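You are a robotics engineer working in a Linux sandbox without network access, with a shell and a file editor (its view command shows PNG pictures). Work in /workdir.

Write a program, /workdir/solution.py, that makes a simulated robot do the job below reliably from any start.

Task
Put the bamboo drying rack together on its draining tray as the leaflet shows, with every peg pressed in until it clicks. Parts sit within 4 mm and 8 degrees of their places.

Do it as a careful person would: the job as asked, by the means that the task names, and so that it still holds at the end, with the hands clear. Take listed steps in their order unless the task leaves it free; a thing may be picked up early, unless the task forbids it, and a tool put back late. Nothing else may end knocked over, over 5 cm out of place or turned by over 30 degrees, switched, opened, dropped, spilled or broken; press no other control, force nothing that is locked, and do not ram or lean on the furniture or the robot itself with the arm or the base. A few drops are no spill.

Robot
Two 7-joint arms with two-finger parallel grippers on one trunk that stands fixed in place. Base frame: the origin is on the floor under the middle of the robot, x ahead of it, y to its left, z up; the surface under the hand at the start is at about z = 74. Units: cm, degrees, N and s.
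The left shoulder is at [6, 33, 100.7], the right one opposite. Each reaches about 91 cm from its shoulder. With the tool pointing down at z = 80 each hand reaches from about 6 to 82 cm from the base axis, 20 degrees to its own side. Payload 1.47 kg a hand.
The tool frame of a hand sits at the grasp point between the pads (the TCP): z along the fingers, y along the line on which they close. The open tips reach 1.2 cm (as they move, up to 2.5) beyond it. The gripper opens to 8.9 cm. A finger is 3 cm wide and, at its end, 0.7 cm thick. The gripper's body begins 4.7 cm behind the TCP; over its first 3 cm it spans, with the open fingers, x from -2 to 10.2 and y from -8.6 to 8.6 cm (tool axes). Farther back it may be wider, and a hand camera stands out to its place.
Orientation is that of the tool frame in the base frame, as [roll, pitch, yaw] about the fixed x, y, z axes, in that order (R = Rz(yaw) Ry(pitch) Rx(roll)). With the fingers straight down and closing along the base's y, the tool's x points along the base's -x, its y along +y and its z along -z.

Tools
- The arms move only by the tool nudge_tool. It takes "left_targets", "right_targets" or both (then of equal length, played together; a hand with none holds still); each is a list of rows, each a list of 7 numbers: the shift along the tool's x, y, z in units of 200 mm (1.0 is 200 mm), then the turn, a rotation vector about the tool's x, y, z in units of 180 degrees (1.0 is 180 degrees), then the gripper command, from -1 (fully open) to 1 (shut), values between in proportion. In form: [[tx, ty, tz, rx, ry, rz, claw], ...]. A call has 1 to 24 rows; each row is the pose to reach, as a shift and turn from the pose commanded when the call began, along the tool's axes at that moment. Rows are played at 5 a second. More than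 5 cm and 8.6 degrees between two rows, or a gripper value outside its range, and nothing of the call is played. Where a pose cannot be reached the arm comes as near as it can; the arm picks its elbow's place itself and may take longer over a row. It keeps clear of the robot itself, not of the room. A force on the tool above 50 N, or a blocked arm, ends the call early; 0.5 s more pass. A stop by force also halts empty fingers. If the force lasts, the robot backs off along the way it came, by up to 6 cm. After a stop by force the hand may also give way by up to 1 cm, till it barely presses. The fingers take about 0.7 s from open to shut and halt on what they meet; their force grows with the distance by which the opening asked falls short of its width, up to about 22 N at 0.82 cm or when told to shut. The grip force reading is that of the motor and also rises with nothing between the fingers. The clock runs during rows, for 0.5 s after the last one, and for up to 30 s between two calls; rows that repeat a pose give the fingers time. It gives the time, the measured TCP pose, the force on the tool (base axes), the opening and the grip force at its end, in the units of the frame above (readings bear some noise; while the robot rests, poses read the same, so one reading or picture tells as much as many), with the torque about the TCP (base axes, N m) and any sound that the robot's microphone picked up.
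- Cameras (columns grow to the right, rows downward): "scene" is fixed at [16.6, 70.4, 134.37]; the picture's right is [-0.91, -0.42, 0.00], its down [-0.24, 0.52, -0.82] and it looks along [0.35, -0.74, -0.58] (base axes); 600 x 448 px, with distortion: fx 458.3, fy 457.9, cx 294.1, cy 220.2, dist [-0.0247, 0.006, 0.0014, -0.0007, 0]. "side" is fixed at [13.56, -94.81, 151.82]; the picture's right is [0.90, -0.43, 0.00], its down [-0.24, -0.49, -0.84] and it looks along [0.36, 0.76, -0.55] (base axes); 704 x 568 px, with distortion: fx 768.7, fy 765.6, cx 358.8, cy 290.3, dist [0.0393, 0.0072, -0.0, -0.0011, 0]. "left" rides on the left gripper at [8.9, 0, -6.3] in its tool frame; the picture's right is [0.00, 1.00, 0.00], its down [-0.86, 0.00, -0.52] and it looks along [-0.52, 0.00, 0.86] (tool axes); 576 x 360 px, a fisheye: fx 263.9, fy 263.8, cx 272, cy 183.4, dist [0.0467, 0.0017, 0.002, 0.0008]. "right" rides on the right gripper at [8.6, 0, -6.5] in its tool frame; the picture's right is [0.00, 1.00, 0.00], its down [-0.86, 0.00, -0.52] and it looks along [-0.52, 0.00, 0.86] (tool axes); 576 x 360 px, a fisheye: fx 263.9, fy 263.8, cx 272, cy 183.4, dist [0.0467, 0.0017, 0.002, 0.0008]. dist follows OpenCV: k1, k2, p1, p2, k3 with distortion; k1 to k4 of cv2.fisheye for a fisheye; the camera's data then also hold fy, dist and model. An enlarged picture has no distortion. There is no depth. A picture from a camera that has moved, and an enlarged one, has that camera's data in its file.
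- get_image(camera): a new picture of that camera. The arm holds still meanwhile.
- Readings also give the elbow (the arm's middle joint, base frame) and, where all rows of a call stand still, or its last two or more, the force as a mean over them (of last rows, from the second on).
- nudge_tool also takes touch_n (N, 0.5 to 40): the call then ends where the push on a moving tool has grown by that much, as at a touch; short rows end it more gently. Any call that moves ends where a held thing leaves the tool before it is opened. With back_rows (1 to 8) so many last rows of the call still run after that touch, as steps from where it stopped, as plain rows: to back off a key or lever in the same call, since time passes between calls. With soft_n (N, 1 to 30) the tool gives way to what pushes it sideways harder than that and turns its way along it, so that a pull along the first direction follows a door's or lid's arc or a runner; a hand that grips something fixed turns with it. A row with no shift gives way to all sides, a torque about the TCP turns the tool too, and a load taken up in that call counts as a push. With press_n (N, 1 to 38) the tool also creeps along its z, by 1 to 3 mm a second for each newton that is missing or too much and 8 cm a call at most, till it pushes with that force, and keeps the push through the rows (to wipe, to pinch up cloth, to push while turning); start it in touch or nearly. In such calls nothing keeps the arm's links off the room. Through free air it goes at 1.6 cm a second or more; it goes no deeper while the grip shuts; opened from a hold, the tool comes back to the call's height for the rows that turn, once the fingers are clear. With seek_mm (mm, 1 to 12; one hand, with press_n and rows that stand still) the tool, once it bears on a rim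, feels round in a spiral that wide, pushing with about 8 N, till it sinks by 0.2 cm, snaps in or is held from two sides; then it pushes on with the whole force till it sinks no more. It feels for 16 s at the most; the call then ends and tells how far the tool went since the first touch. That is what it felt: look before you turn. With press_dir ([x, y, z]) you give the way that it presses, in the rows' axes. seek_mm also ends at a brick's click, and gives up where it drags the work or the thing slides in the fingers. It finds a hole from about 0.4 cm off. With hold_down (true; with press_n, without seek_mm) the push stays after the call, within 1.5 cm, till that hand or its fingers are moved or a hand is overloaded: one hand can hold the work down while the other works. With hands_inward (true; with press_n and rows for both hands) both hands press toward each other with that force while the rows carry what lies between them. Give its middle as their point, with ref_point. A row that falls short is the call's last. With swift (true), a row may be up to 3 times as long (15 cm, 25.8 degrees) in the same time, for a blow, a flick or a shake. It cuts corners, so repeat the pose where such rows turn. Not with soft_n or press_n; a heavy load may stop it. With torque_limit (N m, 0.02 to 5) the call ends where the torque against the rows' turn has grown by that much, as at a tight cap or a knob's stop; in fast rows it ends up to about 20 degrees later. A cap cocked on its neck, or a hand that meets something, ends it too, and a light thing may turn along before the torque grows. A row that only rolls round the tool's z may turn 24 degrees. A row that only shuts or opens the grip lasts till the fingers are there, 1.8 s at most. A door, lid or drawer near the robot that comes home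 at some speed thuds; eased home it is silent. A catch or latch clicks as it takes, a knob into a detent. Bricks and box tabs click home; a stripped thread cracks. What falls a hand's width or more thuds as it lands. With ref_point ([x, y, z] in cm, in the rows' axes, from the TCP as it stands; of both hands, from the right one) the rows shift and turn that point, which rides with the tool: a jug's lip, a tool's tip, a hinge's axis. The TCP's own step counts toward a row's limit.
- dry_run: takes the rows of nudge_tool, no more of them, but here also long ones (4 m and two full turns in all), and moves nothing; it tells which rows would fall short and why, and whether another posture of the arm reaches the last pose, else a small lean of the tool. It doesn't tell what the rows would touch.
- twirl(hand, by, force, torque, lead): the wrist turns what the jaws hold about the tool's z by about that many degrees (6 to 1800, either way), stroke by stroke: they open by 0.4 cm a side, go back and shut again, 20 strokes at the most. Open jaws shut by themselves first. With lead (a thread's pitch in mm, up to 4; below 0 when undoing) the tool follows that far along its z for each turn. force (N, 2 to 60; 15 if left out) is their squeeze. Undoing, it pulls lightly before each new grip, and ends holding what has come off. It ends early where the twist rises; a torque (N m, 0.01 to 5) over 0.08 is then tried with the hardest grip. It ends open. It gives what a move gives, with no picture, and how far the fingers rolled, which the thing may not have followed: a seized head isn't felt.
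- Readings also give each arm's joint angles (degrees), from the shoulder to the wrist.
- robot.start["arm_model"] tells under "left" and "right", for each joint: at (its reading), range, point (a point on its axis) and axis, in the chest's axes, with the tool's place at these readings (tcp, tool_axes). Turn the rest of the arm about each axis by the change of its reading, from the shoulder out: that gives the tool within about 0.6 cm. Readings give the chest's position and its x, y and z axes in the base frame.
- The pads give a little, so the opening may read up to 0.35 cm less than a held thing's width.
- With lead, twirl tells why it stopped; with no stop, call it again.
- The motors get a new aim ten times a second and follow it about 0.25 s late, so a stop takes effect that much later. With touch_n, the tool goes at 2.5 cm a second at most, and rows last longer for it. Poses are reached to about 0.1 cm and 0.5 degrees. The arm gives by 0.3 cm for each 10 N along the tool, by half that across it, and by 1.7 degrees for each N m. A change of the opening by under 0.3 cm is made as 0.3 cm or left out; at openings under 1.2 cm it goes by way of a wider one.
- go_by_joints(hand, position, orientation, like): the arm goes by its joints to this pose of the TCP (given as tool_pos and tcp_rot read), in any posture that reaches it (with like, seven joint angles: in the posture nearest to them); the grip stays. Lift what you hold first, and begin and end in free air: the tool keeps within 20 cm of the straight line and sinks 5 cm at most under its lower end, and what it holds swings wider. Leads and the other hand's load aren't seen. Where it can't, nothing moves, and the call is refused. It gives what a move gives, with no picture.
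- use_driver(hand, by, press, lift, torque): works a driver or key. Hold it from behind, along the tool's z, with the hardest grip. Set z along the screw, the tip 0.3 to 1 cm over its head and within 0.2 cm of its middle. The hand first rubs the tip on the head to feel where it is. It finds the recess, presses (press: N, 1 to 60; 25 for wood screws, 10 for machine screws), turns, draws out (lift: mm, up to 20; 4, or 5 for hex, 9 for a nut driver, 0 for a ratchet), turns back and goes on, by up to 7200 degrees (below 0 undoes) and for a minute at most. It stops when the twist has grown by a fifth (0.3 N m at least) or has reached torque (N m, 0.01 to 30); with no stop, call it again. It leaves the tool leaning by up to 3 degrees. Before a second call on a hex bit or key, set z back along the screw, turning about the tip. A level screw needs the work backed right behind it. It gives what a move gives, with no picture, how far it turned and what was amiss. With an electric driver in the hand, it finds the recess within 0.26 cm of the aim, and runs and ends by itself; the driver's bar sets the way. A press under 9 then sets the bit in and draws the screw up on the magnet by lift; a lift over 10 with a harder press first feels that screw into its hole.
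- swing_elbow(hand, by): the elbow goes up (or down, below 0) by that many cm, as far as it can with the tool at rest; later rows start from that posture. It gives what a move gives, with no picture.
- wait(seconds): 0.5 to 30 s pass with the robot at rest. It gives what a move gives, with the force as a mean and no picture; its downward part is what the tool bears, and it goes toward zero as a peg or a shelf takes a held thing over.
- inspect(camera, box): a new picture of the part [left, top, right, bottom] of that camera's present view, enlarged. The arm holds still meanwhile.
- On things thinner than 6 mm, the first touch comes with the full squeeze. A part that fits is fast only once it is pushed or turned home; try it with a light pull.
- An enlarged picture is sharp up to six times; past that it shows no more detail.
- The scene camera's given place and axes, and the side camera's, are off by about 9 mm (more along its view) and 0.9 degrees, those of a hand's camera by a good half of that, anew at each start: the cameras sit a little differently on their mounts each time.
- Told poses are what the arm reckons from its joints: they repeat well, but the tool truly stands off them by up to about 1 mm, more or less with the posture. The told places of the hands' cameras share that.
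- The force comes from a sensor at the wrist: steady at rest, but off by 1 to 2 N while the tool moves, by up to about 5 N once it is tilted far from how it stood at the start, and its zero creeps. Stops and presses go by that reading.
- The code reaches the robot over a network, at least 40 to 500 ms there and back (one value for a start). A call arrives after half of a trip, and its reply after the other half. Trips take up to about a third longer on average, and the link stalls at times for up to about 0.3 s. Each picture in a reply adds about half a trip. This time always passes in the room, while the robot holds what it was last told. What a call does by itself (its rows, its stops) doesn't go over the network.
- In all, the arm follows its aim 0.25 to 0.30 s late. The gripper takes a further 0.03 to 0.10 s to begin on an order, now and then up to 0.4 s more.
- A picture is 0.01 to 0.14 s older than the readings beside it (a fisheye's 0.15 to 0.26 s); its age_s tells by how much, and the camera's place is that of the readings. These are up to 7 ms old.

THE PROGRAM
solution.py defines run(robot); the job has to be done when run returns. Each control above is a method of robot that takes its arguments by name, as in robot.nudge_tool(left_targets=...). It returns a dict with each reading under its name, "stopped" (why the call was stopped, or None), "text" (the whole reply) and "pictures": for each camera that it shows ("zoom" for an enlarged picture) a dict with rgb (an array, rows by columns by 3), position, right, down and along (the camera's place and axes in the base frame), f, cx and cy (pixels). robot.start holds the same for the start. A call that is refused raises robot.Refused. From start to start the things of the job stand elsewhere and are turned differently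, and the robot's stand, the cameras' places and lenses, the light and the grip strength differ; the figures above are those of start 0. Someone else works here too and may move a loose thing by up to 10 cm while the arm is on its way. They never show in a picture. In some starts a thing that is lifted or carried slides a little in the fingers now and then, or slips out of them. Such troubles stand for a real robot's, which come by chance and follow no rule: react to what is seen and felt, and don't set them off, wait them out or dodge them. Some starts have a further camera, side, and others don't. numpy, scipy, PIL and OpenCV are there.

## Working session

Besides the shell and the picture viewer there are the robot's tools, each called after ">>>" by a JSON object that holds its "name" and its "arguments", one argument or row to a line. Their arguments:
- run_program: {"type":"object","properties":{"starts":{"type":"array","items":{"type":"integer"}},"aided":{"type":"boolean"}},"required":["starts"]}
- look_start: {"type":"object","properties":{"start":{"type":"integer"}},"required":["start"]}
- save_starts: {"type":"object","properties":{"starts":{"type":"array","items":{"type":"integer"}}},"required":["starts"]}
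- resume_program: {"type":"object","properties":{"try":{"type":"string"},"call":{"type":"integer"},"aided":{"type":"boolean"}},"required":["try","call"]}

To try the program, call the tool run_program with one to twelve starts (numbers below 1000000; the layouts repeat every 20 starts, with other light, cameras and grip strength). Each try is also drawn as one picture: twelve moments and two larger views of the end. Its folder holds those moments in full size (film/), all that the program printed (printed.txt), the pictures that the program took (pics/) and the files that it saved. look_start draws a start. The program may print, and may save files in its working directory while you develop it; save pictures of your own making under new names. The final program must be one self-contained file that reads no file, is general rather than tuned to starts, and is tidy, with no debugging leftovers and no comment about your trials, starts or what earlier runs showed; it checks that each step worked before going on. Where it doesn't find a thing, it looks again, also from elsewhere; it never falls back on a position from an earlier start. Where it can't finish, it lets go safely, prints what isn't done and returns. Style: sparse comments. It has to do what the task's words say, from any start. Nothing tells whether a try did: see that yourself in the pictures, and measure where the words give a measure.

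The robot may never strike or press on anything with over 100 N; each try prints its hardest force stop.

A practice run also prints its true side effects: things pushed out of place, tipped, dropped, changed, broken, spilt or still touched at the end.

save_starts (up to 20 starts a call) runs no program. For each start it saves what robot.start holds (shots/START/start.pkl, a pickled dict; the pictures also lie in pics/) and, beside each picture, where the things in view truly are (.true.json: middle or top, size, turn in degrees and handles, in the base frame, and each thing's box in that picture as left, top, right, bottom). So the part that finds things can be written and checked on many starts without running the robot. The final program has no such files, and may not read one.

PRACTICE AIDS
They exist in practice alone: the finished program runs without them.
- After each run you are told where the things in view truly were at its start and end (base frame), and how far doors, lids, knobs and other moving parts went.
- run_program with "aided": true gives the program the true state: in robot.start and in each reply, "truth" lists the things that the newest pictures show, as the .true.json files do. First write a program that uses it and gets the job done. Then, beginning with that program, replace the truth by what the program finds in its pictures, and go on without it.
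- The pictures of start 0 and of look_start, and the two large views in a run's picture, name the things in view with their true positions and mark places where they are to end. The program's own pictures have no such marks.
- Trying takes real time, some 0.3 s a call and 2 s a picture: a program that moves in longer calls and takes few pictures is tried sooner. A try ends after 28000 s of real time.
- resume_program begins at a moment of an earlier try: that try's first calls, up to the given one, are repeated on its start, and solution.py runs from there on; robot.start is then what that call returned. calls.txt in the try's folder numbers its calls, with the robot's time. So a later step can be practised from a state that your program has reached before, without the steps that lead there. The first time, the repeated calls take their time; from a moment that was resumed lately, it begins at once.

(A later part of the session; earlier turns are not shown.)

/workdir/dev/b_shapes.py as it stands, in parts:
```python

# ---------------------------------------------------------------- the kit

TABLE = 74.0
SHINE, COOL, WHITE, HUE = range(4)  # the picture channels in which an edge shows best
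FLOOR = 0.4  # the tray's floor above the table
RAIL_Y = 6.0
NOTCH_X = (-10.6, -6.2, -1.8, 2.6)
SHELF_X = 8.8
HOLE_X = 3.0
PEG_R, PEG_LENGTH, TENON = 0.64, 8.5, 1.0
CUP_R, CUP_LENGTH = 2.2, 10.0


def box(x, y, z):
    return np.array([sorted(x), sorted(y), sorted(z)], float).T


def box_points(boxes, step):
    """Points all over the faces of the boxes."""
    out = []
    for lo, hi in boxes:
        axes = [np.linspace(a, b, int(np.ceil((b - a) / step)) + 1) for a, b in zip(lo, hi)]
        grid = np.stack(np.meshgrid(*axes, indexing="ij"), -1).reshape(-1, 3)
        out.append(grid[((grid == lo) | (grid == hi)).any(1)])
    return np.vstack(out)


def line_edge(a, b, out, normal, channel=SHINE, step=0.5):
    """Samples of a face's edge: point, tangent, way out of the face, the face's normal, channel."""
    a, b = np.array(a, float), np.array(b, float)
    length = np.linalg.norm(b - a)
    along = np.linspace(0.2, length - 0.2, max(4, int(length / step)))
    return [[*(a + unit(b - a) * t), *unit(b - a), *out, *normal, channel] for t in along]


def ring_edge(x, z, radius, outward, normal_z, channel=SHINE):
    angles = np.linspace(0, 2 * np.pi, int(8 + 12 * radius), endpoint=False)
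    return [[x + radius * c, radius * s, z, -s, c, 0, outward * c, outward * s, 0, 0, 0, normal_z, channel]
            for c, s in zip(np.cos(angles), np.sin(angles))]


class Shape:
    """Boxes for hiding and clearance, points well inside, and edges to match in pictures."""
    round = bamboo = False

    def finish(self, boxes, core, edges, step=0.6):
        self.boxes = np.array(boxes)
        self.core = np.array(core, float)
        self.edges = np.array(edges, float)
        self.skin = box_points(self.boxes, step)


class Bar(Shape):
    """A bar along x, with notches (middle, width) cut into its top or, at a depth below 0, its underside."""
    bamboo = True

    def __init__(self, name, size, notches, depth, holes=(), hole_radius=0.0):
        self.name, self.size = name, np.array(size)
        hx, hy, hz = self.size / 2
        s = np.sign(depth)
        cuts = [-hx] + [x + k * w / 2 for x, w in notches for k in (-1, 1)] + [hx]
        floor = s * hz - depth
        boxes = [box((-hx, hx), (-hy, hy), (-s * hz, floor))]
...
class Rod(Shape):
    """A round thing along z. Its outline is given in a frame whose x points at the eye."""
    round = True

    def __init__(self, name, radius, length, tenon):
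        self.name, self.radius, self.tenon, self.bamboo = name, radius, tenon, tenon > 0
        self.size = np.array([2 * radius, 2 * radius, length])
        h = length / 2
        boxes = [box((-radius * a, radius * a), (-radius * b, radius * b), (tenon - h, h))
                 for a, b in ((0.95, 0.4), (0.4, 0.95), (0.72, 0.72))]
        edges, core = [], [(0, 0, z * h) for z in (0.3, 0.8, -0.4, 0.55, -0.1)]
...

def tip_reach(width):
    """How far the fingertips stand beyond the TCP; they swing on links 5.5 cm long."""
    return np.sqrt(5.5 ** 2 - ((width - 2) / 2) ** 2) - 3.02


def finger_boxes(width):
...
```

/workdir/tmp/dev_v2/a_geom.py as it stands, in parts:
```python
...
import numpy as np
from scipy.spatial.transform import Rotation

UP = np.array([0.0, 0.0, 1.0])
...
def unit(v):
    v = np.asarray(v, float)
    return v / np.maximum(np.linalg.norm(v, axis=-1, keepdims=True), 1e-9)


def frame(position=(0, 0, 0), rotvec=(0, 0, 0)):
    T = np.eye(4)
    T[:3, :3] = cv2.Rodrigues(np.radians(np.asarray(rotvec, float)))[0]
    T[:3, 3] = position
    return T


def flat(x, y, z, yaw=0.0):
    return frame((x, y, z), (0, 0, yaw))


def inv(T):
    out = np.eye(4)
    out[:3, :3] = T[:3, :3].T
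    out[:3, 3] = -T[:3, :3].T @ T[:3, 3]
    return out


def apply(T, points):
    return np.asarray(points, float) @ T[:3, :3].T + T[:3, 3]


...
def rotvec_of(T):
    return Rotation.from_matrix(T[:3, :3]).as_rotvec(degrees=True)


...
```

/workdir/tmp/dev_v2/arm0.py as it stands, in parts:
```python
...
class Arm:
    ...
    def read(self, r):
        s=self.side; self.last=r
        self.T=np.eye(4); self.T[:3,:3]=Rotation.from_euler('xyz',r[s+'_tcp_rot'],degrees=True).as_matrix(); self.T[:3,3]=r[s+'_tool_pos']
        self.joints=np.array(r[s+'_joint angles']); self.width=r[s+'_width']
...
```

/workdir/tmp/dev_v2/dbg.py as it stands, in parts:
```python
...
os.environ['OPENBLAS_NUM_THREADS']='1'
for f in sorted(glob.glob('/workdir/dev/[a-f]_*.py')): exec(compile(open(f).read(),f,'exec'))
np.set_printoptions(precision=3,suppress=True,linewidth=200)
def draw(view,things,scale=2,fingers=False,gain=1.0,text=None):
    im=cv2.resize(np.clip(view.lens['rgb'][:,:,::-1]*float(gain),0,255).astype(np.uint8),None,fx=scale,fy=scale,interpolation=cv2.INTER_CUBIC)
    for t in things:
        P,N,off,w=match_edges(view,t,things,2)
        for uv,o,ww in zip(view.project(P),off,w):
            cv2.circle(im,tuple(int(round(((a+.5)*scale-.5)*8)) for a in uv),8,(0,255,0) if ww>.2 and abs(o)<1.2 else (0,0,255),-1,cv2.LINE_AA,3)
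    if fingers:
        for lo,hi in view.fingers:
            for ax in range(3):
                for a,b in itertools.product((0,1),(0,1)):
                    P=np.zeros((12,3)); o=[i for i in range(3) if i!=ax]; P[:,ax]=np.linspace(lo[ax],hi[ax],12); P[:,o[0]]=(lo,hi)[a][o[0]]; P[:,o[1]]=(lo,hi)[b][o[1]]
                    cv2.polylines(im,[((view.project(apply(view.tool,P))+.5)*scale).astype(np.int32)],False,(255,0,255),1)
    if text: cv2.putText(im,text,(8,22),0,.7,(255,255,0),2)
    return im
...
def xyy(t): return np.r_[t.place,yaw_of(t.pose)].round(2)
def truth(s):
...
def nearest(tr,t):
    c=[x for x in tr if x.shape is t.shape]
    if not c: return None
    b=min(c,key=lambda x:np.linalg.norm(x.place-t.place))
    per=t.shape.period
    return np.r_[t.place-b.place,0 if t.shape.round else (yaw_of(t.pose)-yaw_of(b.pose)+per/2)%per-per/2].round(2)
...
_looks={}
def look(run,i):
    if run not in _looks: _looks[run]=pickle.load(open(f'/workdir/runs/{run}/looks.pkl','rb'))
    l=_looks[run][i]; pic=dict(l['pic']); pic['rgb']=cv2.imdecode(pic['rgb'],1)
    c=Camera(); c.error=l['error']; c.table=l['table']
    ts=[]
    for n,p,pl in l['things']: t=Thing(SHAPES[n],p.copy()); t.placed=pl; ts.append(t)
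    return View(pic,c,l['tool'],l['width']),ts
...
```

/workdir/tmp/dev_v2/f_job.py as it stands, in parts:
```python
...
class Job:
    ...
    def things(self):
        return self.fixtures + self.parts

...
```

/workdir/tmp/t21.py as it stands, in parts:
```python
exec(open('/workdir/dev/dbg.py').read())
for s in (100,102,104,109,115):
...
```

View /workdir/tmp/a.png

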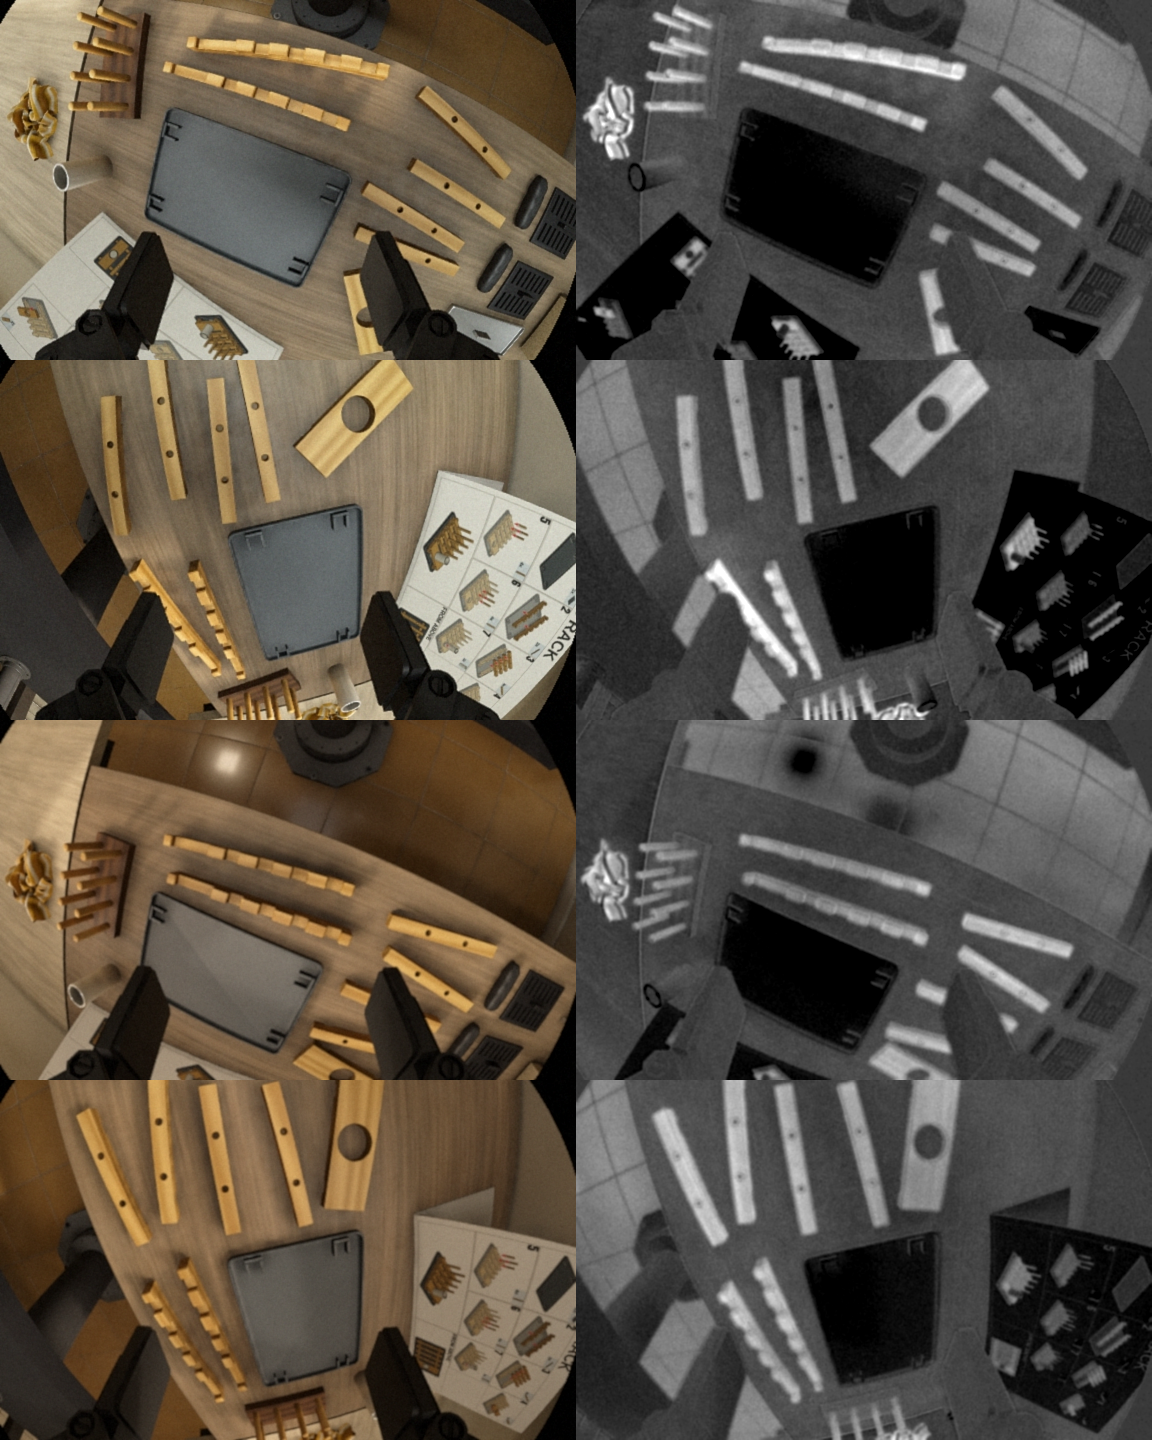

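```bash
cd /workdir; python - <<'EOF'
s=open('dev/b_shapes.py').read()
tail=s[s.index('def tip_reach(width):'):]
head='''

# ---------------------------------------------------------------- the kit

TABLE = 74.0
SHINE, COOL, WHITE, YELLOW = range(4)  # the picture channels in which an edge shows best
FLOOR = 0.4  # the tray's floor above the table
RAIL_Y = 6.0
NOTCH_X = (-10.6, -6.2, -1.8, 2.6)
SHELF_X = 8.8
HOLE_X = 3.0
TENON = 1.0


def box(x, y, z):
    return np.array([sorted(x), sorted(y), sorted(z)], float).T


def box_points(boxes, step):
    """Points all over the faces of the boxes."""
    out = []
    for lo, hi in boxes:
        axes = [np.linspace(a, b, int(np.ceil((b - a) / step)) + 1) for a, b in zip(lo, hi)]
        grid = np.stack(np.meshgrid(*axes, indexing="ij"), -1).reshape(-1, 3)
        out.append(grid[((grid == lo) | (grid == hi)).any(1)])
    return np.vstack(out)


EDGE = np.dtype([(name, float, 3) for name in ("point", "tangent", "out", "face", "beyond")] + [("channel", int)])


def line_edge(a, b, out, face, channel=SHINE, step=0.5):
    """Samples along the edge of a face; `out` is the way out of that face."""
    a, b = np.array(a, float), np.array(b, float)
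    length = np.linalg.norm(b - a)
    along = np.linspace(0.2, length - 0.2, max(4, int(length / step)))
    return [(a + unit(b - a) * t, unit(b - a), out, face, out, channel) for t in along]


def ring_edge(x, z, radius, outward, face_z, channel=SHINE):
    angles = np.linspace(0, 2 * np.pi, 2 * int(5 + 6 * radius), endpoint=False)
    return [(r * radius + (x, 0, z), np.cross(UP, r), outward * r, face_z * UP, outward * r, channel)
            for r in np.c_[np.cos(angles), np.sin(angles), 0 * angles]]


def silhouette(edges):
    """The same edges, for where only one of their two faces is seen."""
    return [(point, tangent, unit(np.add(face, beyond)), face, beyond, YELLOW)
            for point, tangent, _, face, beyond, _ in edges]


class Shape:
    """Boxes for hiding and clearance, points well inside, and edges to match in pictures."""
    round = bamboo = False
    steep = 0.15  # how squarely a face has to look at the camera

    def __init__(self, name, size, boxes, edges=(), core=(), step=0.6):
        self.name, self.size = name, np.array(size, float)
        self.boxes = np.array(boxes)
        self.edges = np.array(list(edges), EDGE)
        self.core = np.array(core, float)
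        self.skin = box_points(self.boxes, step)

    def shown(self, edges, eyes, ups):
        """For each eye and upward direction in the shape's frame: which edges show."""
        rays = unit(eyes[:, None] - edges["point"])
        face, beyond = (rays * edges["face"]).sum(2), (rays * edges["beyond"]).sum(2)
        lit = (edges["channel"] != SHINE) | (ups @ edges["face"].T > 0.6)
        return np.where(edges["channel"] == YELLOW, face * beyond < 0, (face > self.steep) & lit)

    def outline(self, pose, eye):
        return self.edges[self.shown(self.edges, apply(inv(pose), [eye]), pose[2:3, :3])[0]]


class Bar(Shape):
    """A bar along x, with notches (middle, width) cut into its top or, at a depth below 0, its underside."""
    bamboo = True

    def __init__(self, name, size, notches, depth, holes=(), hole_radius=0.0):
        hx, hy, hz = np.array(size) / 2
        s = np.sign(depth)
        cuts = [-hx] + [x + k * w / 2 for x, w in notches for k in (-1, 1)] + [hx]
        floor = s * hz - depth
        boxes = [box((-hx, hx), (-hy, hy), (-s * hz, floor))]
        corners = []  # the two ends of an edge and the two faces that meet there
        for k in (-1, 1):
            corners += [((-hx, k * hy, -s * hz), (hx, k * hy, -s * hz), (0, k, 0), (0, 0, -s)),
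                        ((k * hx, -hy, -s * hz), (k * hx, hy, -s * hz), (k, 0, 0), (0, 0, -s))]
        for i, (a, b) in enumerate(zip(cuts, cuts[1:])):
            z = floor if i % 2 else s * hz
            corners += [((a, k * hy, z), (b, k * hy, z), (0, k, 0), (0, 0, s)) for k in (-1, 1)]
            if i % 2:
                continue
            boxes.append(box((a, b), (-hy, hy), (floor, z)))
            for x, k in ((a, -1), (b, 1)):
                foot, chamfer = (floor, 0.05 * (depth > 0)) if abs(x) < hx else (-z, 0)
                corners.append(((x - k * chamfer, -hy, z), (x - k * chamfer, hy, z), (k, 0, 0), (0, 0, s)))
                if abs(z - foot) > 0.5:
                    corners += [((x, j * hy, foot), (x, j * hy, z), (k, 0, 0), (0, j, 0)) for j in (-1, 1)]
        edges = []
        for a, b, one, other in corners:
            step = 0.5 if a[0] != b[0] else 0.25
            line = line_edge(a, b, one, other, step=step)
            edges += line + line_edge(a, b, other, one, step=step) + silhouette(line)
        for x, k in itertools.product(holes, (-1, 1)):
            edges += ring_edge(x, k * hz, hole_radius, -1, k)
        along = np.array([0.9, -0.9, 0.45, -0.45, 0.7, -0.7, 0.2, -0.2]) * hx
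        core = [(x, 0, 0) for x in along if hole_radius < 1 or abs(x) > 3]
        super().__init__(name, size, boxes, edges, core)
        self.period = 360 if depth > 0 else 180


class Rod(Shape):
    """A round thing along z. Its edges are given in a frame whose x points at the eye."""
    round = True
    period = 360

    def __init__(self, name, steps, edges, core=()):
        boxes = [box((-radius * a, radius * a), (-radius * b, radius * b), span)
                 for radius, span in steps for a, b in ((0.95, 0.4), (0.4, 0.95), (0.72, 0.72))]
        radius, (_, top) = steps[0]
        super().__init__(name, (2 * radius, 2 * radius, 2 * top), boxes, edges, core)


def flanks(radius, low, high, channel):
    return [(point, tangent, out, (1, 0, 0), (-1, 0, 0), channel) for k in (-1, 1)
            for point, tangent, out, *_ in line_edge((0, k * radius, low), (0, k * radius, high), (0, k, 0), UP, step=0.3)]


class Peg(Rod):
    bamboo = True
    steep = 0.7

    def __init__(self, radius=0.64, half=4.25, tenon_radius=0.4):
        shoulder = TENON - half
        edges = flanks(radius, shoulder, half - 0.2, YELLOW) + flanks(tenon_radius, -half, shoulder, YELLOW)
        edges += ring_edge(0, half - 0.05, radius - 0.04, 1, 1) + silhouette(ring_edge(0, half - 0.05, radius, 1, 1))
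        edges += silhouette(ring_edge(0, shoulder, radius, 1, -1) + ring_edge(0, -half, tenon_radius - 0.1, 1, -1))
        core = [(0, 0, z) for z in (3.4, -2.7, 1.2, -1.2, 2.3)]
        super().__init__("peg", [(radius, (shoulder, half)), (tenon_radius, (-half, shoulder))], edges, core)


class Cup(Rod):
    def __init__(self, radius=2.2, half=5.0):
        edges = ring_edge(0, half, radius, 1, 1, WHITE) + ring_edge(0, half, radius - 0.3, -1, 1, WHITE)
        super().__init__("cup", [(radius, (-half, half))], edges)


class Leaflet(Shape):
    """The card that stands behind the tray, from the middle of its lower edge, with y up its face."""

    def __init__(self, half=21.0, height=30.0):
        edges = line_edge((-half, 0, 0), (half, 0, 0), (0, -1, 0), UP, WHITE, 1.0)
        for k in (-1, 1):
            edges += line_edge((k * half, 0, 0), (k * half, 10, 0), (k, 0, 0), UP, WHITE)
        super().__init__("leaflet", (2 * half, height, 1), [box((-half, half), (0, height), (-1, 0))], edges, step=2.0)


class Tray(Shape):
    """The tray, from the middle of its underside, with x along the rails."""
    period = 180

    def __init__(self, hx=14.036, hy=9.518, rim=1.40, wall=1.52, inner=0.796, outer=1.107, end=13.126, bead=0.175):
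        boxes = [box((-13.8, 13.8), (-9.3, 9.3), (0, FLOOR))]
        edges = []
        x, y, z = hx - bead, hy - bead, rim - bead
        for k in (-1, 1):
            boxes += [box((-13, 13), (k * 9.25, k * 9.45), (0, z)), box((k * 13.75, k * 13.95), (-8.5, 8.5), (0, z))]
            edges += line_edge((-12.6, k * y, z), (12.6, k * y, z), (0, k, 0), UP, COOL)
            edges += line_edge((k * x, -8.1, z), (k * x, 8.1, z), (k, 0, 0), UP, COOL)
            for c in (-RAIL_Y, RAIL_Y):
                boxes.append(box((k * end, k * 13.5), (c - outer, c + outer), (0, wall)))
                edges += line_edge((k * end, c - 0.7, wall), (k * end, c + 0.7, wall), (-k, 0, 0), UP, WHITE)
                for j in (-1, 1):
                    boxes.append(box((k * 11, k * end), (c + j * inner, c + j * outer), (0, wall)))
                    for d, out in ((inner, -j), (outer, j)):
                        edges += line_edge((k * 11.1, c + j * d, wall), (k * 12.9, c + j * d, wall),
                                           (0, out, 0), UP, WHITE, step=0.3)
        core = [(x, y, 0) for x in (12.3, -12.3, 6, -6) for y in (8, -8, 0)]
        super().__init__("tray", (28, 19, rim), boxes, edges, core)
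        self.bead = bead

    def shown(self, edges, eyes, ups):
        toward = (unit(eyes[:, None] - edges["point"]) * edges["out"]).sum(2)
        return np.where(edges["channel"] == COOL, toward < 0.15, toward > 0.08)

    def outline(self, pose, eye):
        edges = super().outline(pose, eye)
        side = unit(np.cross(edges["tangent"], edges["point"] - apply(inv(pose), eye)))
        side *= np.sign((side * (edges["out"] + UP)).sum(1))[:, None]
        edges["point"] += self.bead * side * (edges["channel"] == COOL)[:, None]
        return edges


TRAY = Tray()
RAIL = Bar("rail", (26, 1.4, 3.2), [(x, 1.92) for x in NOTCH_X] + [(SHELF_X, 5.76)], 1.0)
SLAT = Bar("slat", (17, 1.8, 2.0), [(-RAIL_Y, 1.56), (RAIL_Y, 1.56)], -0.4, (-HOLE_X, HOLE_X), 0.43)
SHELF = Bar("shelf", (17, 5.6, 1.6), [(-RAIL_Y, 1.56), (RAIL_Y, 1.56)], -0.4, (0,), 2.32)
PEG = Peg()
CUP = Cup()
LEAFLET = Leaflet()
BLOCK = Shape("peg block", (18.5, 9.5, 1.9), [box((-9.25, 9.25), (-4.75, 4.75), (0, 1.9))])


class Thing:
    def __init__(self, shape, pose):
        self.shape, self.pose = shape, pose
        self.offset = None  # its pose in the tool's frame while it is held

    @property
    def place(self):
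        return self.pose[:3, 3]


'''
open('dev/b_shapes.py','w').write(head+tail)
EOF
cat > dev/c_vision.py <<'EOF'


# ---------------------------------------------------------------- seeing

TABLE_COLOUR = np.array([140, 120, 98], np.float32)


def sample(image, uv):
    pts = np.ascontiguousarray(uv.reshape(-1, 2), np.float32)
    pad = -len(pts) % 1024
    grid = np.vstack([pts, np.zeros((pad, 2), np.float32)]).reshape(-1, 1024, 2)
    if not len(grid):
        return np.zeros(uv.shape[:-1] + image.shape[2:], np.float32)
    values = cv2.remap(image, grid, None, cv2.INTER_LINEAR, borderMode=cv2.BORDER_REPLICATE)
    return values.reshape(-1, *image.shape[2:])[:len(pts)].reshape(uv.shape[:-1] + image.shape[2:])


def hidden(eye, points, pose, boxes, grow, depth=1):
    """Which points lie behind one of the boxes, seen from the eye; with a greater depth, also before them."""
    back = inv(pose)
    origin = apply(back, eye)
    ray = apply(back, points) - origin
    ray = np.where(np.abs(ray) < 1e-9, 1e-9, ray)[:, None]
    a, b = (boxes[:, 0] - grow - origin) / ray, (boxes[:, 1] + grow - origin) / ray
    enter, leave = np.minimum(a, b).max(2), np.maximum(a, b).min(2)
    return ((enter < leave) & (enter < depth) & (leave > 0)).any(1)


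class Camera:
    """What is learnt about one hand's camera: how it sits on its mount, and its colour balance."""

    def __init__(self):
        self.error = np.eye(4)
        self.gains = None


class View:
    def __init__(self, picture, camera, tool, width):
        self.camera, self.tool, self.lens = camera, tool, picture
        self.told = camera_pose(picture)
        self.slack = np.eye(4)
        self.fingers = finger_boxes(width)
        rgb = cv2.GaussianBlur(np.asarray(picture["rgb"], np.float32), (0, 0), 0.7)
        h, w, _ = rgb.shape
        x, y = np.meshgrid(np.arange(w), np.arange(h))
        usable = (x > 3) & (y > 3) & (x < w - 4) & (y < h - 4)
        usable &= np.hypot(x - picture["cx"], y - picture["cy"]) < 1.1 * picture["f"]
        self.usable = usable.astype(np.float32)
        if camera.gains is None:
            camera.gains = TABLE_COLOUR / self.table_colour(rgb)
        r, g, b = np.moveaxis(rgb * camera.gains, 2, 0)
        self.channels = np.dstack([r + g - 1.3 * b, 2 * (b - r), 1.5 * b, 2.5 * (g - 1.22 * b)])

    @property
    def pose(self):
        return self.told @ self.camera.error @ self.slack

    @property
    def eye(self):
        return self.pose[:3, 3]

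    def project(self, points):
        pose, lens = self.pose, self.lens
        d = (points - pose[:3, 3]) @ pose[:3, :3]
        r = np.hypot(d[..., 0], d[..., 1]) + 1e-9
        angle = np.minimum(np.arctan2(r, d[..., 2]), 1.5)
        a2, k = angle * angle, lens["dist"]
        scale = angle * (1 + a2 * (k[0] + a2 * (k[1] + a2 * (k[2] + a2 * k[3])))) / r
        return np.stack([lens["cx"] + lens["f"] * scale * d[..., 0], lens["cy"] + lens["fy"] * scale * d[..., 1]], -1)

    def free(self, things=()):
        """The part of the picture that neither the fingers nor these things take up."""
        mask = self.usable.copy()
        solids = [(t.pose, t.shape.boxes) for t in things if t.shape.hides]
        for pose, boxes in [(self.tool, self.fingers)] + solids:
            for one in boxes + [[-0.15], [0.15]]:
                for piece in pieces(one, 4.0):
                    uv = self.project(apply(pose, piece))
                    cv2.fillConvexPoly(mask, cv2.convexHull(uv.round().astype(np.int32)), 0)
        return mask

    def sees(self, points, things):
        seen = sample(self.usable, self.project(points)) > 0.99
        seen &= ~hidden(self.eye, points, self.tool, self.fingers, 0.08)
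        for thing in things:
            seen[seen] = ~hidden(self.eye, points[seen], thing.pose, thing.shape.boxes, -0.03)
        return seen

    def likeness(self, uv, shape):
        """From 0 to 1, how much these pixels have the shape's colour."""
        _, cool, white, yellow = np.moveaxis(sample(self.channels, uv), -1, 0)
        if shape is TRAY:
            return np.clip((cool + 45) / 20, 0, 1) * (white < 280)
        return np.clip((yellow - 14) / 16, 0, 1)

    def table_colour(self, rgb):
        x, y = np.meshgrid(np.arange(42, 80.0), np.arange(-25, 40.0))
        uv = self.project(np.stack([x, y, 0 * x + TABLE], -1))
        colours = sample(rgb, uv)[sample(self.free(), uv) > 0.99]
        colours = colours[colours.max(1) > 40]
        warm = np.log((colours[:, 0] + 12) / (colours[:, 2] + 12))
        # The table is the commonest of the warm colours; the tray is bluer, floor and bamboo are yellower.
        levels = np.arange(0.1, 0.7, 0.01)
        votes = [np.sum(np.abs(warm - v) < 0.04) for v in levels]
        return np.median(colours[np.abs(warm - levels[np.argmax(votes)]) < 0.05], 0)


def camera_pose(picture):
    u, _, vt = np.linalg.svd(np.c_[picture["right"], picture["down"], picture["along"]])
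    pose = frame(picture["position"])
    pose[:3, :3] = u @ vt
    return pose


def pieces(one, length):
    """The corners of a box, cut into pieces short enough to stay straight in a fisheye's picture."""
    cuts = [np.linspace(a, b, int(np.ceil((b - a) / length)) + 1) for a, b in one.T]
    return [list(itertools.product(*spans)) for spans in itertools.product(*(zip(c, c[1:]) for c in cuts))]


def facing(poses, eye):
    """Poses of a round thing, turned about its axis so that x points at the eye."""
    out = poses.copy()
    z = poses[..., :3, 2]
    y = unit(np.cross(z, eye - poses[..., :3, 3] + (1e-4, 0, 0)))
    out[..., :3, 0], out[..., :3, 1] = np.cross(y, z), y
    return out


def visible_edges(view, thing, others):
    """The thing's edges that should show, in the base frame: points, tangents, ways out, channels."""
    pose = facing(thing.pose, view.eye) if thing.shape.round else thing.pose
    e = thing.shape.outline(pose, view.eye)
    points, tangents, outs = apply(pose, e["point"]), e["tangent"] @ pose[:3, :3].T, e["out"] @ pose[:3, :3].T
    others = [t for t in others if t is not thing]
    seen = view.sees(points + 0.1 * outs, others) & view.sees(points, others + [thing] * (not thing.shape.round))
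    rim = e["channel"] == YELLOW
    for other in others + [thing]:
        if other.shape.bamboo:  # bamboo has no silhouette before bamboo
            test = seen & rim
            beside = points[test] + 0.12 * outs[test] * (1 if other is thing else 2)
            seen[test] = ~hidden(view.eye, beside, other.pose, other.shape.boxes, 0, depth=9)
    return points[seen], tangents[seen], outs[seen], e["channel"][seen]


def match_edges(view, thing, others, reach):
    """For each visible edge point: the point, its normal in the picture, its channel, its offset and its strength."""
    points, tangents, outs, channel = visible_edges(view, thing, others)
    uv = view.project(points)
    along = unit(view.project(points + 0.01 * tangents) - uv)
    normals = np.c_[along[:, 1], -along[:, 0]]
    normals *= np.sign(((view.project(points + 0.01 * outs) - uv) * normals).sum(1))[:, None]
    steps = np.arange(-reach - 1.5, reach + 1.6, 0.5)
    line = uv[:, None] + steps[:, None] * normals[:, None]
    rows = np.arange(len(points))
    profile = sum(sample(view.channels, line + k * along[:, None])[rows, :, channel] for k in (-1, 0, 1)) / 3
    slope, steps = profile[:, :-4] - profile[:, 4:], steps[2:-2]
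    inner = slope[:, 1:-1]
    peaks = np.where((inner >= slope[:, :-2]) & (inner >= slope[:, 2:]), inner, 0)
    best = (peaks * np.exp(-0.5 * (steps[1:-1] / reach) ** 2)).argmax(1) + 1
    a, b, c = slope[rows, best - 1], slope[rows, best], slope[rows, best + 1]
    offsets = steps[best] + 0.25 * np.clip((a - c) / np.minimum(a - 2 * b + c, -1e-6), -1, 1)
    return points, normals, channel, offsets, np.clip((peaks[rows, best - 1] - 6) / 20, 0, 1)


def motion_rows(view, points, normals, origin, axes):
    """Pixels along the normals for each cm of shift along, and each degree of turn about, the axes."""
    uv = view.project(points)
    pull = np.stack([((view.project(points + 1e-3 * e) - uv) * normals).sum(1) * 1e3 for e in np.eye(3)], 1)
    return np.c_[pull @ axes, np.radians(np.cross(points - origin, pull) @ axes)]


def motion(step, origin, axes):
    """The move that shifts along the axes and turns about them at the origin."""
    move = frame(rotvec=axes @ step[3:])
    move[:3, 3] = origin - move[:3, :3] @ origin + axes @ step[:3]
    return move


RESTING = (1, 1, 0.03, 0.05, 0.05, 5)
LOOSE = (1, 1, 1, 5, 5, 5)
PIXEL_NOISE = np.array([0.8, 0.8, 0.8, 1.5])  # by channel


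def fit(views, things, others=(), sigma=RESTING, axes=np.eye(3), reaches=(4, 3, 2, 1.5), camera=None, origin=None):
    """Moves the things as one, and with `camera` also that camera's mount, till their edges lie on those in the views."""
    others = list(things) + [t for t in others if t not in things]
    prior = np.r_[sigma, [1] * 6 + [0.03, 0.03, 0.03, 0.04, 0.04, 0.04] * len(views) if camera else []] ** -2.0
    origin = things[0].place if origin is None else origin
    moved = np.zeros(6)
    for reach in reaches:
        blocks, offsets, weights = [], [], []
        for (j, view), thing in itertools.product(enumerate(views), things):
            points, normals, channel, off, weight = match_edges(view, thing, others, reach)
            rows = np.zeros((len(points), len(prior)))
            rows[:, :6] = motion_rows(view, points, normals, origin, axes)
            if camera:
                rows[:, 6:12] = -motion_rows(view, points, normals, view.eye, view.pose[:3, :3])
                rows[:, 12 + 6 * j:18 + 6 * j] = rows[:, 6:12]
            blocks.append(rows), offsets.append(off), weights.append(weight / PIXEL_NOISE[channel] ** 2)
        J, r, w = np.vstack(blocks), np.concatenate(offsets), np.concatenate(weights)
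        errors = [camera.error] + [view.slack for view in views] if camera else []
        state = np.concatenate([moved] + [np.r_[T[:3, 3], rotvec_of(T)] for T in errors])
        step = np.zeros(len(prior))
        for width in (1.0, 0.5, 0.3, 0.3):
            Jw = J.T * (w / (1 + ((r - J @ step) / (width * reach)) ** 2) ** 2)
            step = np.linalg.solve(Jw @ J + np.diag(prior), Jw @ r - prior * state)
        moved = moved + step[:6]
        move = motion(step[:6], origin, axes)
        origin = apply(move, origin)
        for thing in things:
            thing.pose = move @ thing.pose
        for T, change in zip(errors, step[6:].reshape(-1, 2, 3)):
            T[:] = T @ frame(*change)


def support(views, thing, others=()):
    """How well the pictures bear a thing out: the share of its edges found in place, and their number."""
    found = total = 0
    for view in views:
        points, _, _, offsets, weights = match_edges(view, thing, others, 2)
        slack = np.maximum(1.2, 0.07 * view.lens["f"] / np.linalg.norm(points - view.eye, axis=1))
        found += np.sum(np.minimum(2 * weights, 1) * (np.abs(offsets) < slack))
        total += len(points)
    return found / max(total, 1), total


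def contrast(views, shape, poses, margin, others=()):
    """For many poses at once: how much the inside stands out along the outline."""
    total, count = np.zeros(len(poses)), np.zeros(len(poses))
    edges = shape.edges[shape.edges["channel"] == COOL] if shape is TRAY else shape.edges
    edges = edges[np.random.default_rng(0).permutation(len(edges))[:400 if shape.bamboo else 70]]
    inward = min(margin, 0.15) if shape is CUP else margin
    for view in views:
        free, eye = view.free(others), view.eye
        for first in range(0, len(poses), 2000):
            part = slice(first, first + 2000)
            turned = facing(poses[part], eye) if shape.round else poses[part]
            turns, places = turned[:, :3, :3], turned[:, :3, 3]
            k, n = np.nonzero(shape.shown(edges, np.einsum("kij,ki->kj", turns, eye - places), turns[:, 2]))
            points, outs = ((turns @ edges[name].T)[k, :, n] for name in ("point", "out"))
            inner, outer = (view.project(places[k] + points + d * outs) for d in (-inward, margin))
            step = (sample(view.channels, inner) - sample(view.channels, outer))[np.arange(len(n)), edges["channel"][n]]
            ok = (sample(free, inner) > 0.99) & (sample(free, outer) > 0.99)
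            total[part] += np.bincount(k, np.tanh(step / 45) * ok, len(turns))
            count[part] += np.bincount(k, ok, len(turns))
    return total / (count + 15)


class Hull:
    """A grid over a box of space: where the views allow a thing of the shape's colour, and where they ask for one."""

    def __init__(self, views, shape, room, known):
        self.step, self.origin = 0.8 if shape is TRAY else 0.3, room[0]
        axes = [np.arange(a, b + 1e-6, self.step) for a, b in room.T]
        self.points = np.stack(np.meshgrid(*axes, indexing="ij"), -1)
        votes = []
        for view in views:
            uv = view.project(self.points)
            votes.append(np.where(sample(view.free(known), uv) > 0.99, view.likeness(uv, shape), 2))
        votes = np.sort(votes + [np.full(self.points.shape[:3], 2)], 0)
        shown = (votes < 2).sum(0)
        # Of four views or more, one may have something else in front.
        self.miss = np.where(shown > 0, 1 - np.minimum(np.where(shown > 3, votes[1], votes[0]), 1), 0.3)
        if shape is not TRAY:  # the floor has the bamboo's colour, but all over
            width = int(9 / self.step)
            self.miss[uniform_filter(((self.miss < 0.5) & (shown > 0)) * 1.0, (width, width, 1)) > 0.75] = 1

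    def miss_at(self, points):
        index = np.round((points - self.origin) / self.step).astype(int)
        return self.miss[tuple(np.clip(index, 0, np.array(self.miss.shape) - 1).T)]

    def fill(self, shape, turns):
        """The poses with these turns at which the shape lies within the hull."""
        anchors, out = self.points[self.miss < 0.5], []
        for turn in turns:
            spots = anchors - apply(turn, shape.core[0])
            misses = np.zeros(len(spots))
            for i, point in enumerate(apply(turn, shape.core)):
                misses += self.miss_at(spots + point)
                keep = misses < 0.7 + 0.1 * i
                spots, misses = spots[keep], misses[keep]
            out.append(poses_at(spots, turn))
        return np.concatenate(out)


def poses_at(spots, turn):
    poses = np.tile(turn, (len(spots), 1, 1))
    poses[:, :3, 3] = spots
    return poses


def best_apart(poses, scores, shape, count):
    """The best poses that are not next to a better one."""
    found = []
    while len(found) < count and len(poses) and scores.max() > 0.2:
        best = poses[scores.argmax()]
        found.append(best)
        apart = np.linalg.norm(poses[:, :3, 3] - best[:3, 3], axis=1) > 1.5
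        axes = [2] if shape.round else [0, 1, 2]
        apart |= (poses[:, :3, axes] * best[:3, axes]).sum(1).min(1) < 0.95
        poses, scores = poses[apart], scores[apart]
    return found


def search_upright(views, shape, area, level, count, known=()):
    """Likely poses, best first, of a shape that stands upright at this level within the area."""
    z = level + (0 if shape is TRAY else shape.size[2] / 2)
    reach = shape.size[2] / 2 if shape is PEG else 0
    hull = Hull(views, shape, box(*area, (z - reach, z + reach)), known)
    if shape is CUP:
        poses = poses_at(hull.points.reshape(-1, 3), np.eye(4))
    else:
        poses = hull.fill(shape, [flat(0, 0, 0, yaw) for yaw in range(0, 1 if shape.round else shape.period, 3)])
        poses = poses[np.abs(poses[:, 2, 3] - z) < hull.step / 2]
        poses[:, 2, 3] = z
    return best_apart(poses, contrast(views, shape, poses, 0.7 if shape is TRAY else 0.35, known), shape, count)


def search_fallen(views, shape, area, count, known):
    """Likely poses, best first, of a bamboo part that lies in any way within the area."""
    hull = Hull(views, shape, box(*area, (TABLE + 0.6, TABLE + 9)), known)
    step = 80 / shape.size.max()
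    along_x = frame(rotvec=(0, 90 * shape.round, 0))
    lines = hull.fill(shape, [flat(0, 0, 0, yaw) @ frame(rotvec=(0, pitch, 0)) @ along_x
                              for pitch in np.arange(0, 90 if shape.round else 35, step)
                              for yaw in np.arange(0, 360, step / np.cos(np.radians(pitch)))])
    if shape.round:
        ways = [np.eye(4), frame(rotvec=(180, 0, 0))]
    else:
        ways = [flat(0, 0, 0, yaw) @ frame(rotvec=(roll, 0, 0))
                for yaw in range(0, shape.period, 180) for roll in (0, 90, 180, 270)]
    lines = lines[np.random.default_rng(0).permutation(len(lines))[:40000 // len(ways)]]
    poses = np.concatenate([lines @ way for way in ways])
    return best_apart(poses, contrast(views, shape, poses, 0.35, known), shape, count)


def slide_in(views, thing, others, spans, axes=np.eye(3), origin=None, margin=0.2):
    """Tries the thing on a grid of shifts and turns (span and step for each of six) and leaves it at the best."""
    ranges = [np.arange(-span, span + 1e-6, step) if span else [0] for span, step in spans]
    steps = np.array(list(itertools.product(*ranges)))
    origin = thing.place if origin is None else origin
    turns = Rotation.from_rotvec(steps[:, 3:] @ axes.T, degrees=True).as_matrix()
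    poses = np.tile(np.eye(4), (len(steps), 1, 1))
    poses[:, :3, :3] = turns @ thing.pose[:3, :3]
    poses[:, :3, 3] = turns @ (thing.place - origin) + origin + steps[:, :3] @ axes.T
    scores = contrast(views, thing.shape, poses, margin, [t for t in others if t is not thing])
    scores -= 0.02 * np.sum((steps / [max(span, 1e-6) for span, _ in spans]) ** 2, 1)
    thing.pose = poses[scores.argmax()]
EOF
python - <<'EOF'
s=open('/workdir/dev/a_geom.py').read()
s=s.replace("from scipy.spatial.transform","from scipy.ndimage import uniform_filter\nfrom scipy.spatial.transform")
open('/workdir/dev/a_geom.py','w').write(s)
s=open('/workdir/dev/b_shapes.py').read()
s=s.replace("    round = bamboo = False\n","    round = bamboo = False\n    hides = False  # whether it stands tall enough to hide parts\n")
s=s.replace('''its underside."""
    bamboo = True''','''its underside."""
    bamboo = hides = True''').replace('''points at the eye."""
    round = True''','''points at the eye."""
    round = hides = True''')
open('/workdir/dev/b_shapes.py','w').write(s)
s=open('/workdir/dev/dbg.py').read()
s=s.replace("P,N,off,w=match_edges","P,N,ch,off,w=match_edges").replace("for f in sorted(glob.glob('/workdir/dev/[a-f]_*.py'))","for f in sorted(glob.glob('/workdir/dev/[a-'+os.environ.get('UPTO','f')+']_*.py'))")
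s=s.replace("c=Camera(); c.error=l['error']; c.table=l['table']\n","""c=Camera(); c.error=l['error']; c.gains=l.get('gains')
    if c.gains is None:
        f=[x for x in _looks[run] if x['side']==l['side']][0]; p=dict(f['pic']); p['rgb']=cv2.imdecode(p['rgb'],1); c0=Camera(); View(p,c0,f['tool'],f['width']); c.gains=c0.gains
""")
s+='''
def survey_views(run):
    V=[look(run,i)[0] for i in range(8)]; L=_looks[run]
    for v,l in zip(V,L): v.camera.error=[x for x in L[8:]+L[3:4]+L[7:8] if x['side']==l['side']][0]['error']
    return V
'''
open('/workdir/dev/dbg.py','w').write(s)
EOF
cat > tmp/t22.py <<'EOF'
exec(open('/workdir/dev/dbg.py').read())
for s in (100,101,102,104,109,115):
    run=f'010_start{s}'; V=survey_views(run); tr=truth(s); right,left=V[:4],V[4:]
    tray=[t for t in look(run,8)[1] if t.shape is TRAY][0]; x,y=tray.place[:2]
    t0=time.time(); P=search_upright(V[:1],TRAY,((40,86),(-24,24)),TABLE,3); print(s,'gains',V[0].camera.gains,V[4].camera.gains,'tray',[xyy(Thing(TRAY,p)) for p in P[:1]],xyy(tray),round(time.time()-t0,1))
    for shape,views,lo,hi,n in ((PEG,right,-42,8,8),(CUP,right,-42,8,1),(SHELF,left,-8,42,1),(RAIL,left,-20,42,2),(RAIL,right,-42,20,2),(SLAT,left,-8,42,4)):
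        t0=time.time(); P=search_upright(views,shape,((x-30,x+26),(y+lo,y+hi)),74.9 if shape is PEG else TABLE,n+5); t1=time.time()-t0
        out=[]
        for p in P:
            t=Thing(shape,p); fit(views,[t],[],reaches=(3,2,1.5)); d=nearest(tr,t); good=np.abs(d[:2]).max()<.5 and abs(d[3])<3
            out.append(('*' if good else '')+'%.2f/%d'%support(views,t,[]))
        print('  ',shape.name,'%.1fs'%t1,' '.join(out))
EOF
export OMP_NUM_THREADS=1; UPTO=c python tmp/t22.py
```

```text
100 gains [1.414 1.455 1.602] [1.336 1.444 1.618] tray [array([60. ,  1.3, 74. , 90. ])] [ 60.13   1.19  74.   -89.82] 0.0
   peg 1.5s *0.91/342 *0.94/296 *0.92/251 *0.87/197 *0.84/237 *0.89/249 *0.88/285 *0.85/282 0.49/86 0.39/128 0.19/242 0.22/175 0.23/183
   cup 3.6s *0.89/239 0.41/102 0.33/108 0.33/68 0.25/112 0.30/130
   shelf 4.4s *0.94/1058 *0.94/1058 0.42/1058 0.29/1047 *0.77/1071 0.50/1043
   rail 2.2s *0.93/1178 *0.88/1017 0.65/1164 0.61/1007 0.42/1178 0.43/1148 0.52/1203
   rail 4.3s *0.94/1096 *0.90/1042 0.77/1104 0.67/1057 0.59/1076 0.55/989 0.50/939
   slat 3.7s *0.94/736 *0.96/669 *0.97/753 *0.93/739 0.50/778 0.46/674 0.65/739 0.42/677 0.45/658
101 gains [0.867 0.856 0.919] [0.94  0.933 0.988] tray [array([55.2,  1.3, 74. , 90. ])] [ 55.17   1.23  73.99 -89.8 ] 0.1
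   peg 2.6s *0.94/337 *0.98/333 *0.93/340 *0.93/324 *0.94/291 *0.94/284 *0.86/256 *0.95/312 0.34/225 0.27/291 0.38/86 0.22/200 0.25/173
   cup 3.7s *1.00/221 0.26/160 0.17/21 0.25/131
   shelf 5.2s *0.99/893 0.51/885 0.28/925 *0.77/887 0.27/854 *0.94/897
   rail 3.7s *0.95/1136 *0.96/902 0.65/1113 0.65/867 0.41/1219 0.40/1102 0.31/1245
   rail 2.6s *0.95/1155 *0.95/1065 0.68/1176 0.62/1106 0.61/1065 0.49/1141 0.44/987
   slat 2.9s *1.00/809 *0.99/761 *0.98/754 *0.97/704 0.68/798 0.63/695 0.47/753 0.47/566 0.43/781
102 gains [1.093 1.05  1.076] [1.117 1.105 1.136] tray [array([60. ,  6.1, 74. , 90. ])] [ 60.04   6.11  74.   -89.61] 0.0
   peg 1.3s *0.83/247 *0.82/291 *0.85/256 *0.83/314 *0.81/267 *0.89/242 *0.91/222 *0.87/242 0.39/211 0.31/316 0.32/271 0.18/295 0.37/103
   cup 3.4s *0.96/232 0.37/68 0.40/87 0.31/68
   shelf 8.4s *0.98/795 0.54/746 0.24/906 0.19/924 0.26/942 0.29/833
   rail 3.8s *0.93/1135 *0.81/1057 0.69/1105 0.54/1050 0.45/1086 0.49/1117 0.22/1126
   rail 3.7s *0.93/1144 *0.81/883 0.69/1162 0.56/895 0.57/819 0.50/1124 0.51/756
   slat 5.9s *0.98/685 *0.98/730 *0.98/685 *0.97/759 0.40/675 0.32/688 0.31/675 0.47/732 0.42/771
104 gains [1.143 1.126 1.235] [1.119 1.214 1.373] tray [array([70.23,  6.54, 74.  , 93.  ])] [ 69.97   6.08  74.   -90.19] 0.0
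   peg 1.8s *0.95/337 *0.92/274 *0.89/341 *0.85/250 *0.89/298 *0.89/312 *0.84/282 *0.85/340 0.33/166 0.33/129
   cup 3.5s *0.99/183 0.36/86 0.39/113
   shelf 4.6s *0.91/845 0.54/818 0.32/864 0.44/827 0.14/989 0.21/808
   rail 2.7s *0.92/1131 *0.89/1180 0.60/1170 0.63/1119 0.40/1202 0.39/1241 0.33/1158
   rail 3.0s *0.91/1106 *0.90/1091 0.67/1120 0.62/1116 0.50/990 0.55/1067 0.31/1033
   slat 2.8s *0.94/725 *0.96/698 *0.93/625 *0.90/675 0.62/695 0.37/793 0.58/605 0.61/677 0.29/807
109 gains [1.037 1.053 1.122] [1.023 1.088 1.182] tray [array([65.6, -3.5, 74. , 90. ])] [ 65.11  -3.56  73.99 -90.15] 0.0
   peg 1.0s *0.98/332 *0.97/316 *0.97/338 *0.89/168 *0.90/222 *0.92/249 *0.95/341 *0.91/188 0.44/107 0.39/312 0.31/125 0.36/315 0.28/308
   cup 3.4s *0.98/183 0.41/100 0.31/100 0.28/140 0.18/72 0.38/87
   shelf 3.3s *0.98/1007 0.54/976 0.31/971 0.29/988 0.42/994 0.28/970
   rail 2.8s *0.92/1047 *0.94/1144 0.67/1030 0.66/1128 0.49/1092 0.43/1111 0.53/1068
   rail 5.3s *0.95/1071 *0.95/1142 0.69/1151 0.73/1082 0.64/959 0.42/1130 0.38/1104
   slat 2.5s *0.98/759 *0.97/711 *0.97/686 *0.98/643 0.71/745 0.68/660 0.46/661 0.46/659 0.40/751
115 gains [0.972 0.931 0.937] [0.883 0.93  0.971] tray [array([55.2,  6.1, 74. , 90. ])] [ 55.04   6.25  73.99 -90.  ] 0.0
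   peg 1.1s *0.90/335 *0.95/324 *0.83/307 *0.83/256 *0.83/275 *0.79/287 *0.83/292 *0.72/195 0.28/301 0.19/173 0.19/214 0.35/92
   cup 3.4s *1.00/272 0.30/128
   shelf 6.3s *0.97/941 0.50/907 0.33/930 0.18/965 0.27/954 *0.97/940
   rail 6.8s *0.95/1116 0.67/1101 0.63/1067 0.50/1044 0.43/1078 0.46/1107 0.35/1018
   rail 3.4s *0.93/1151 *0.87/1066 0.64/1163 0.64/1052 0.34/517 0.44/670 0.41/1128
   slat 4.5s *0.97/695 *0.99/783 *0.98/685 *0.99/804 0.70/774 0.68/695 0.48/733 0.52/709 0.50/756
```

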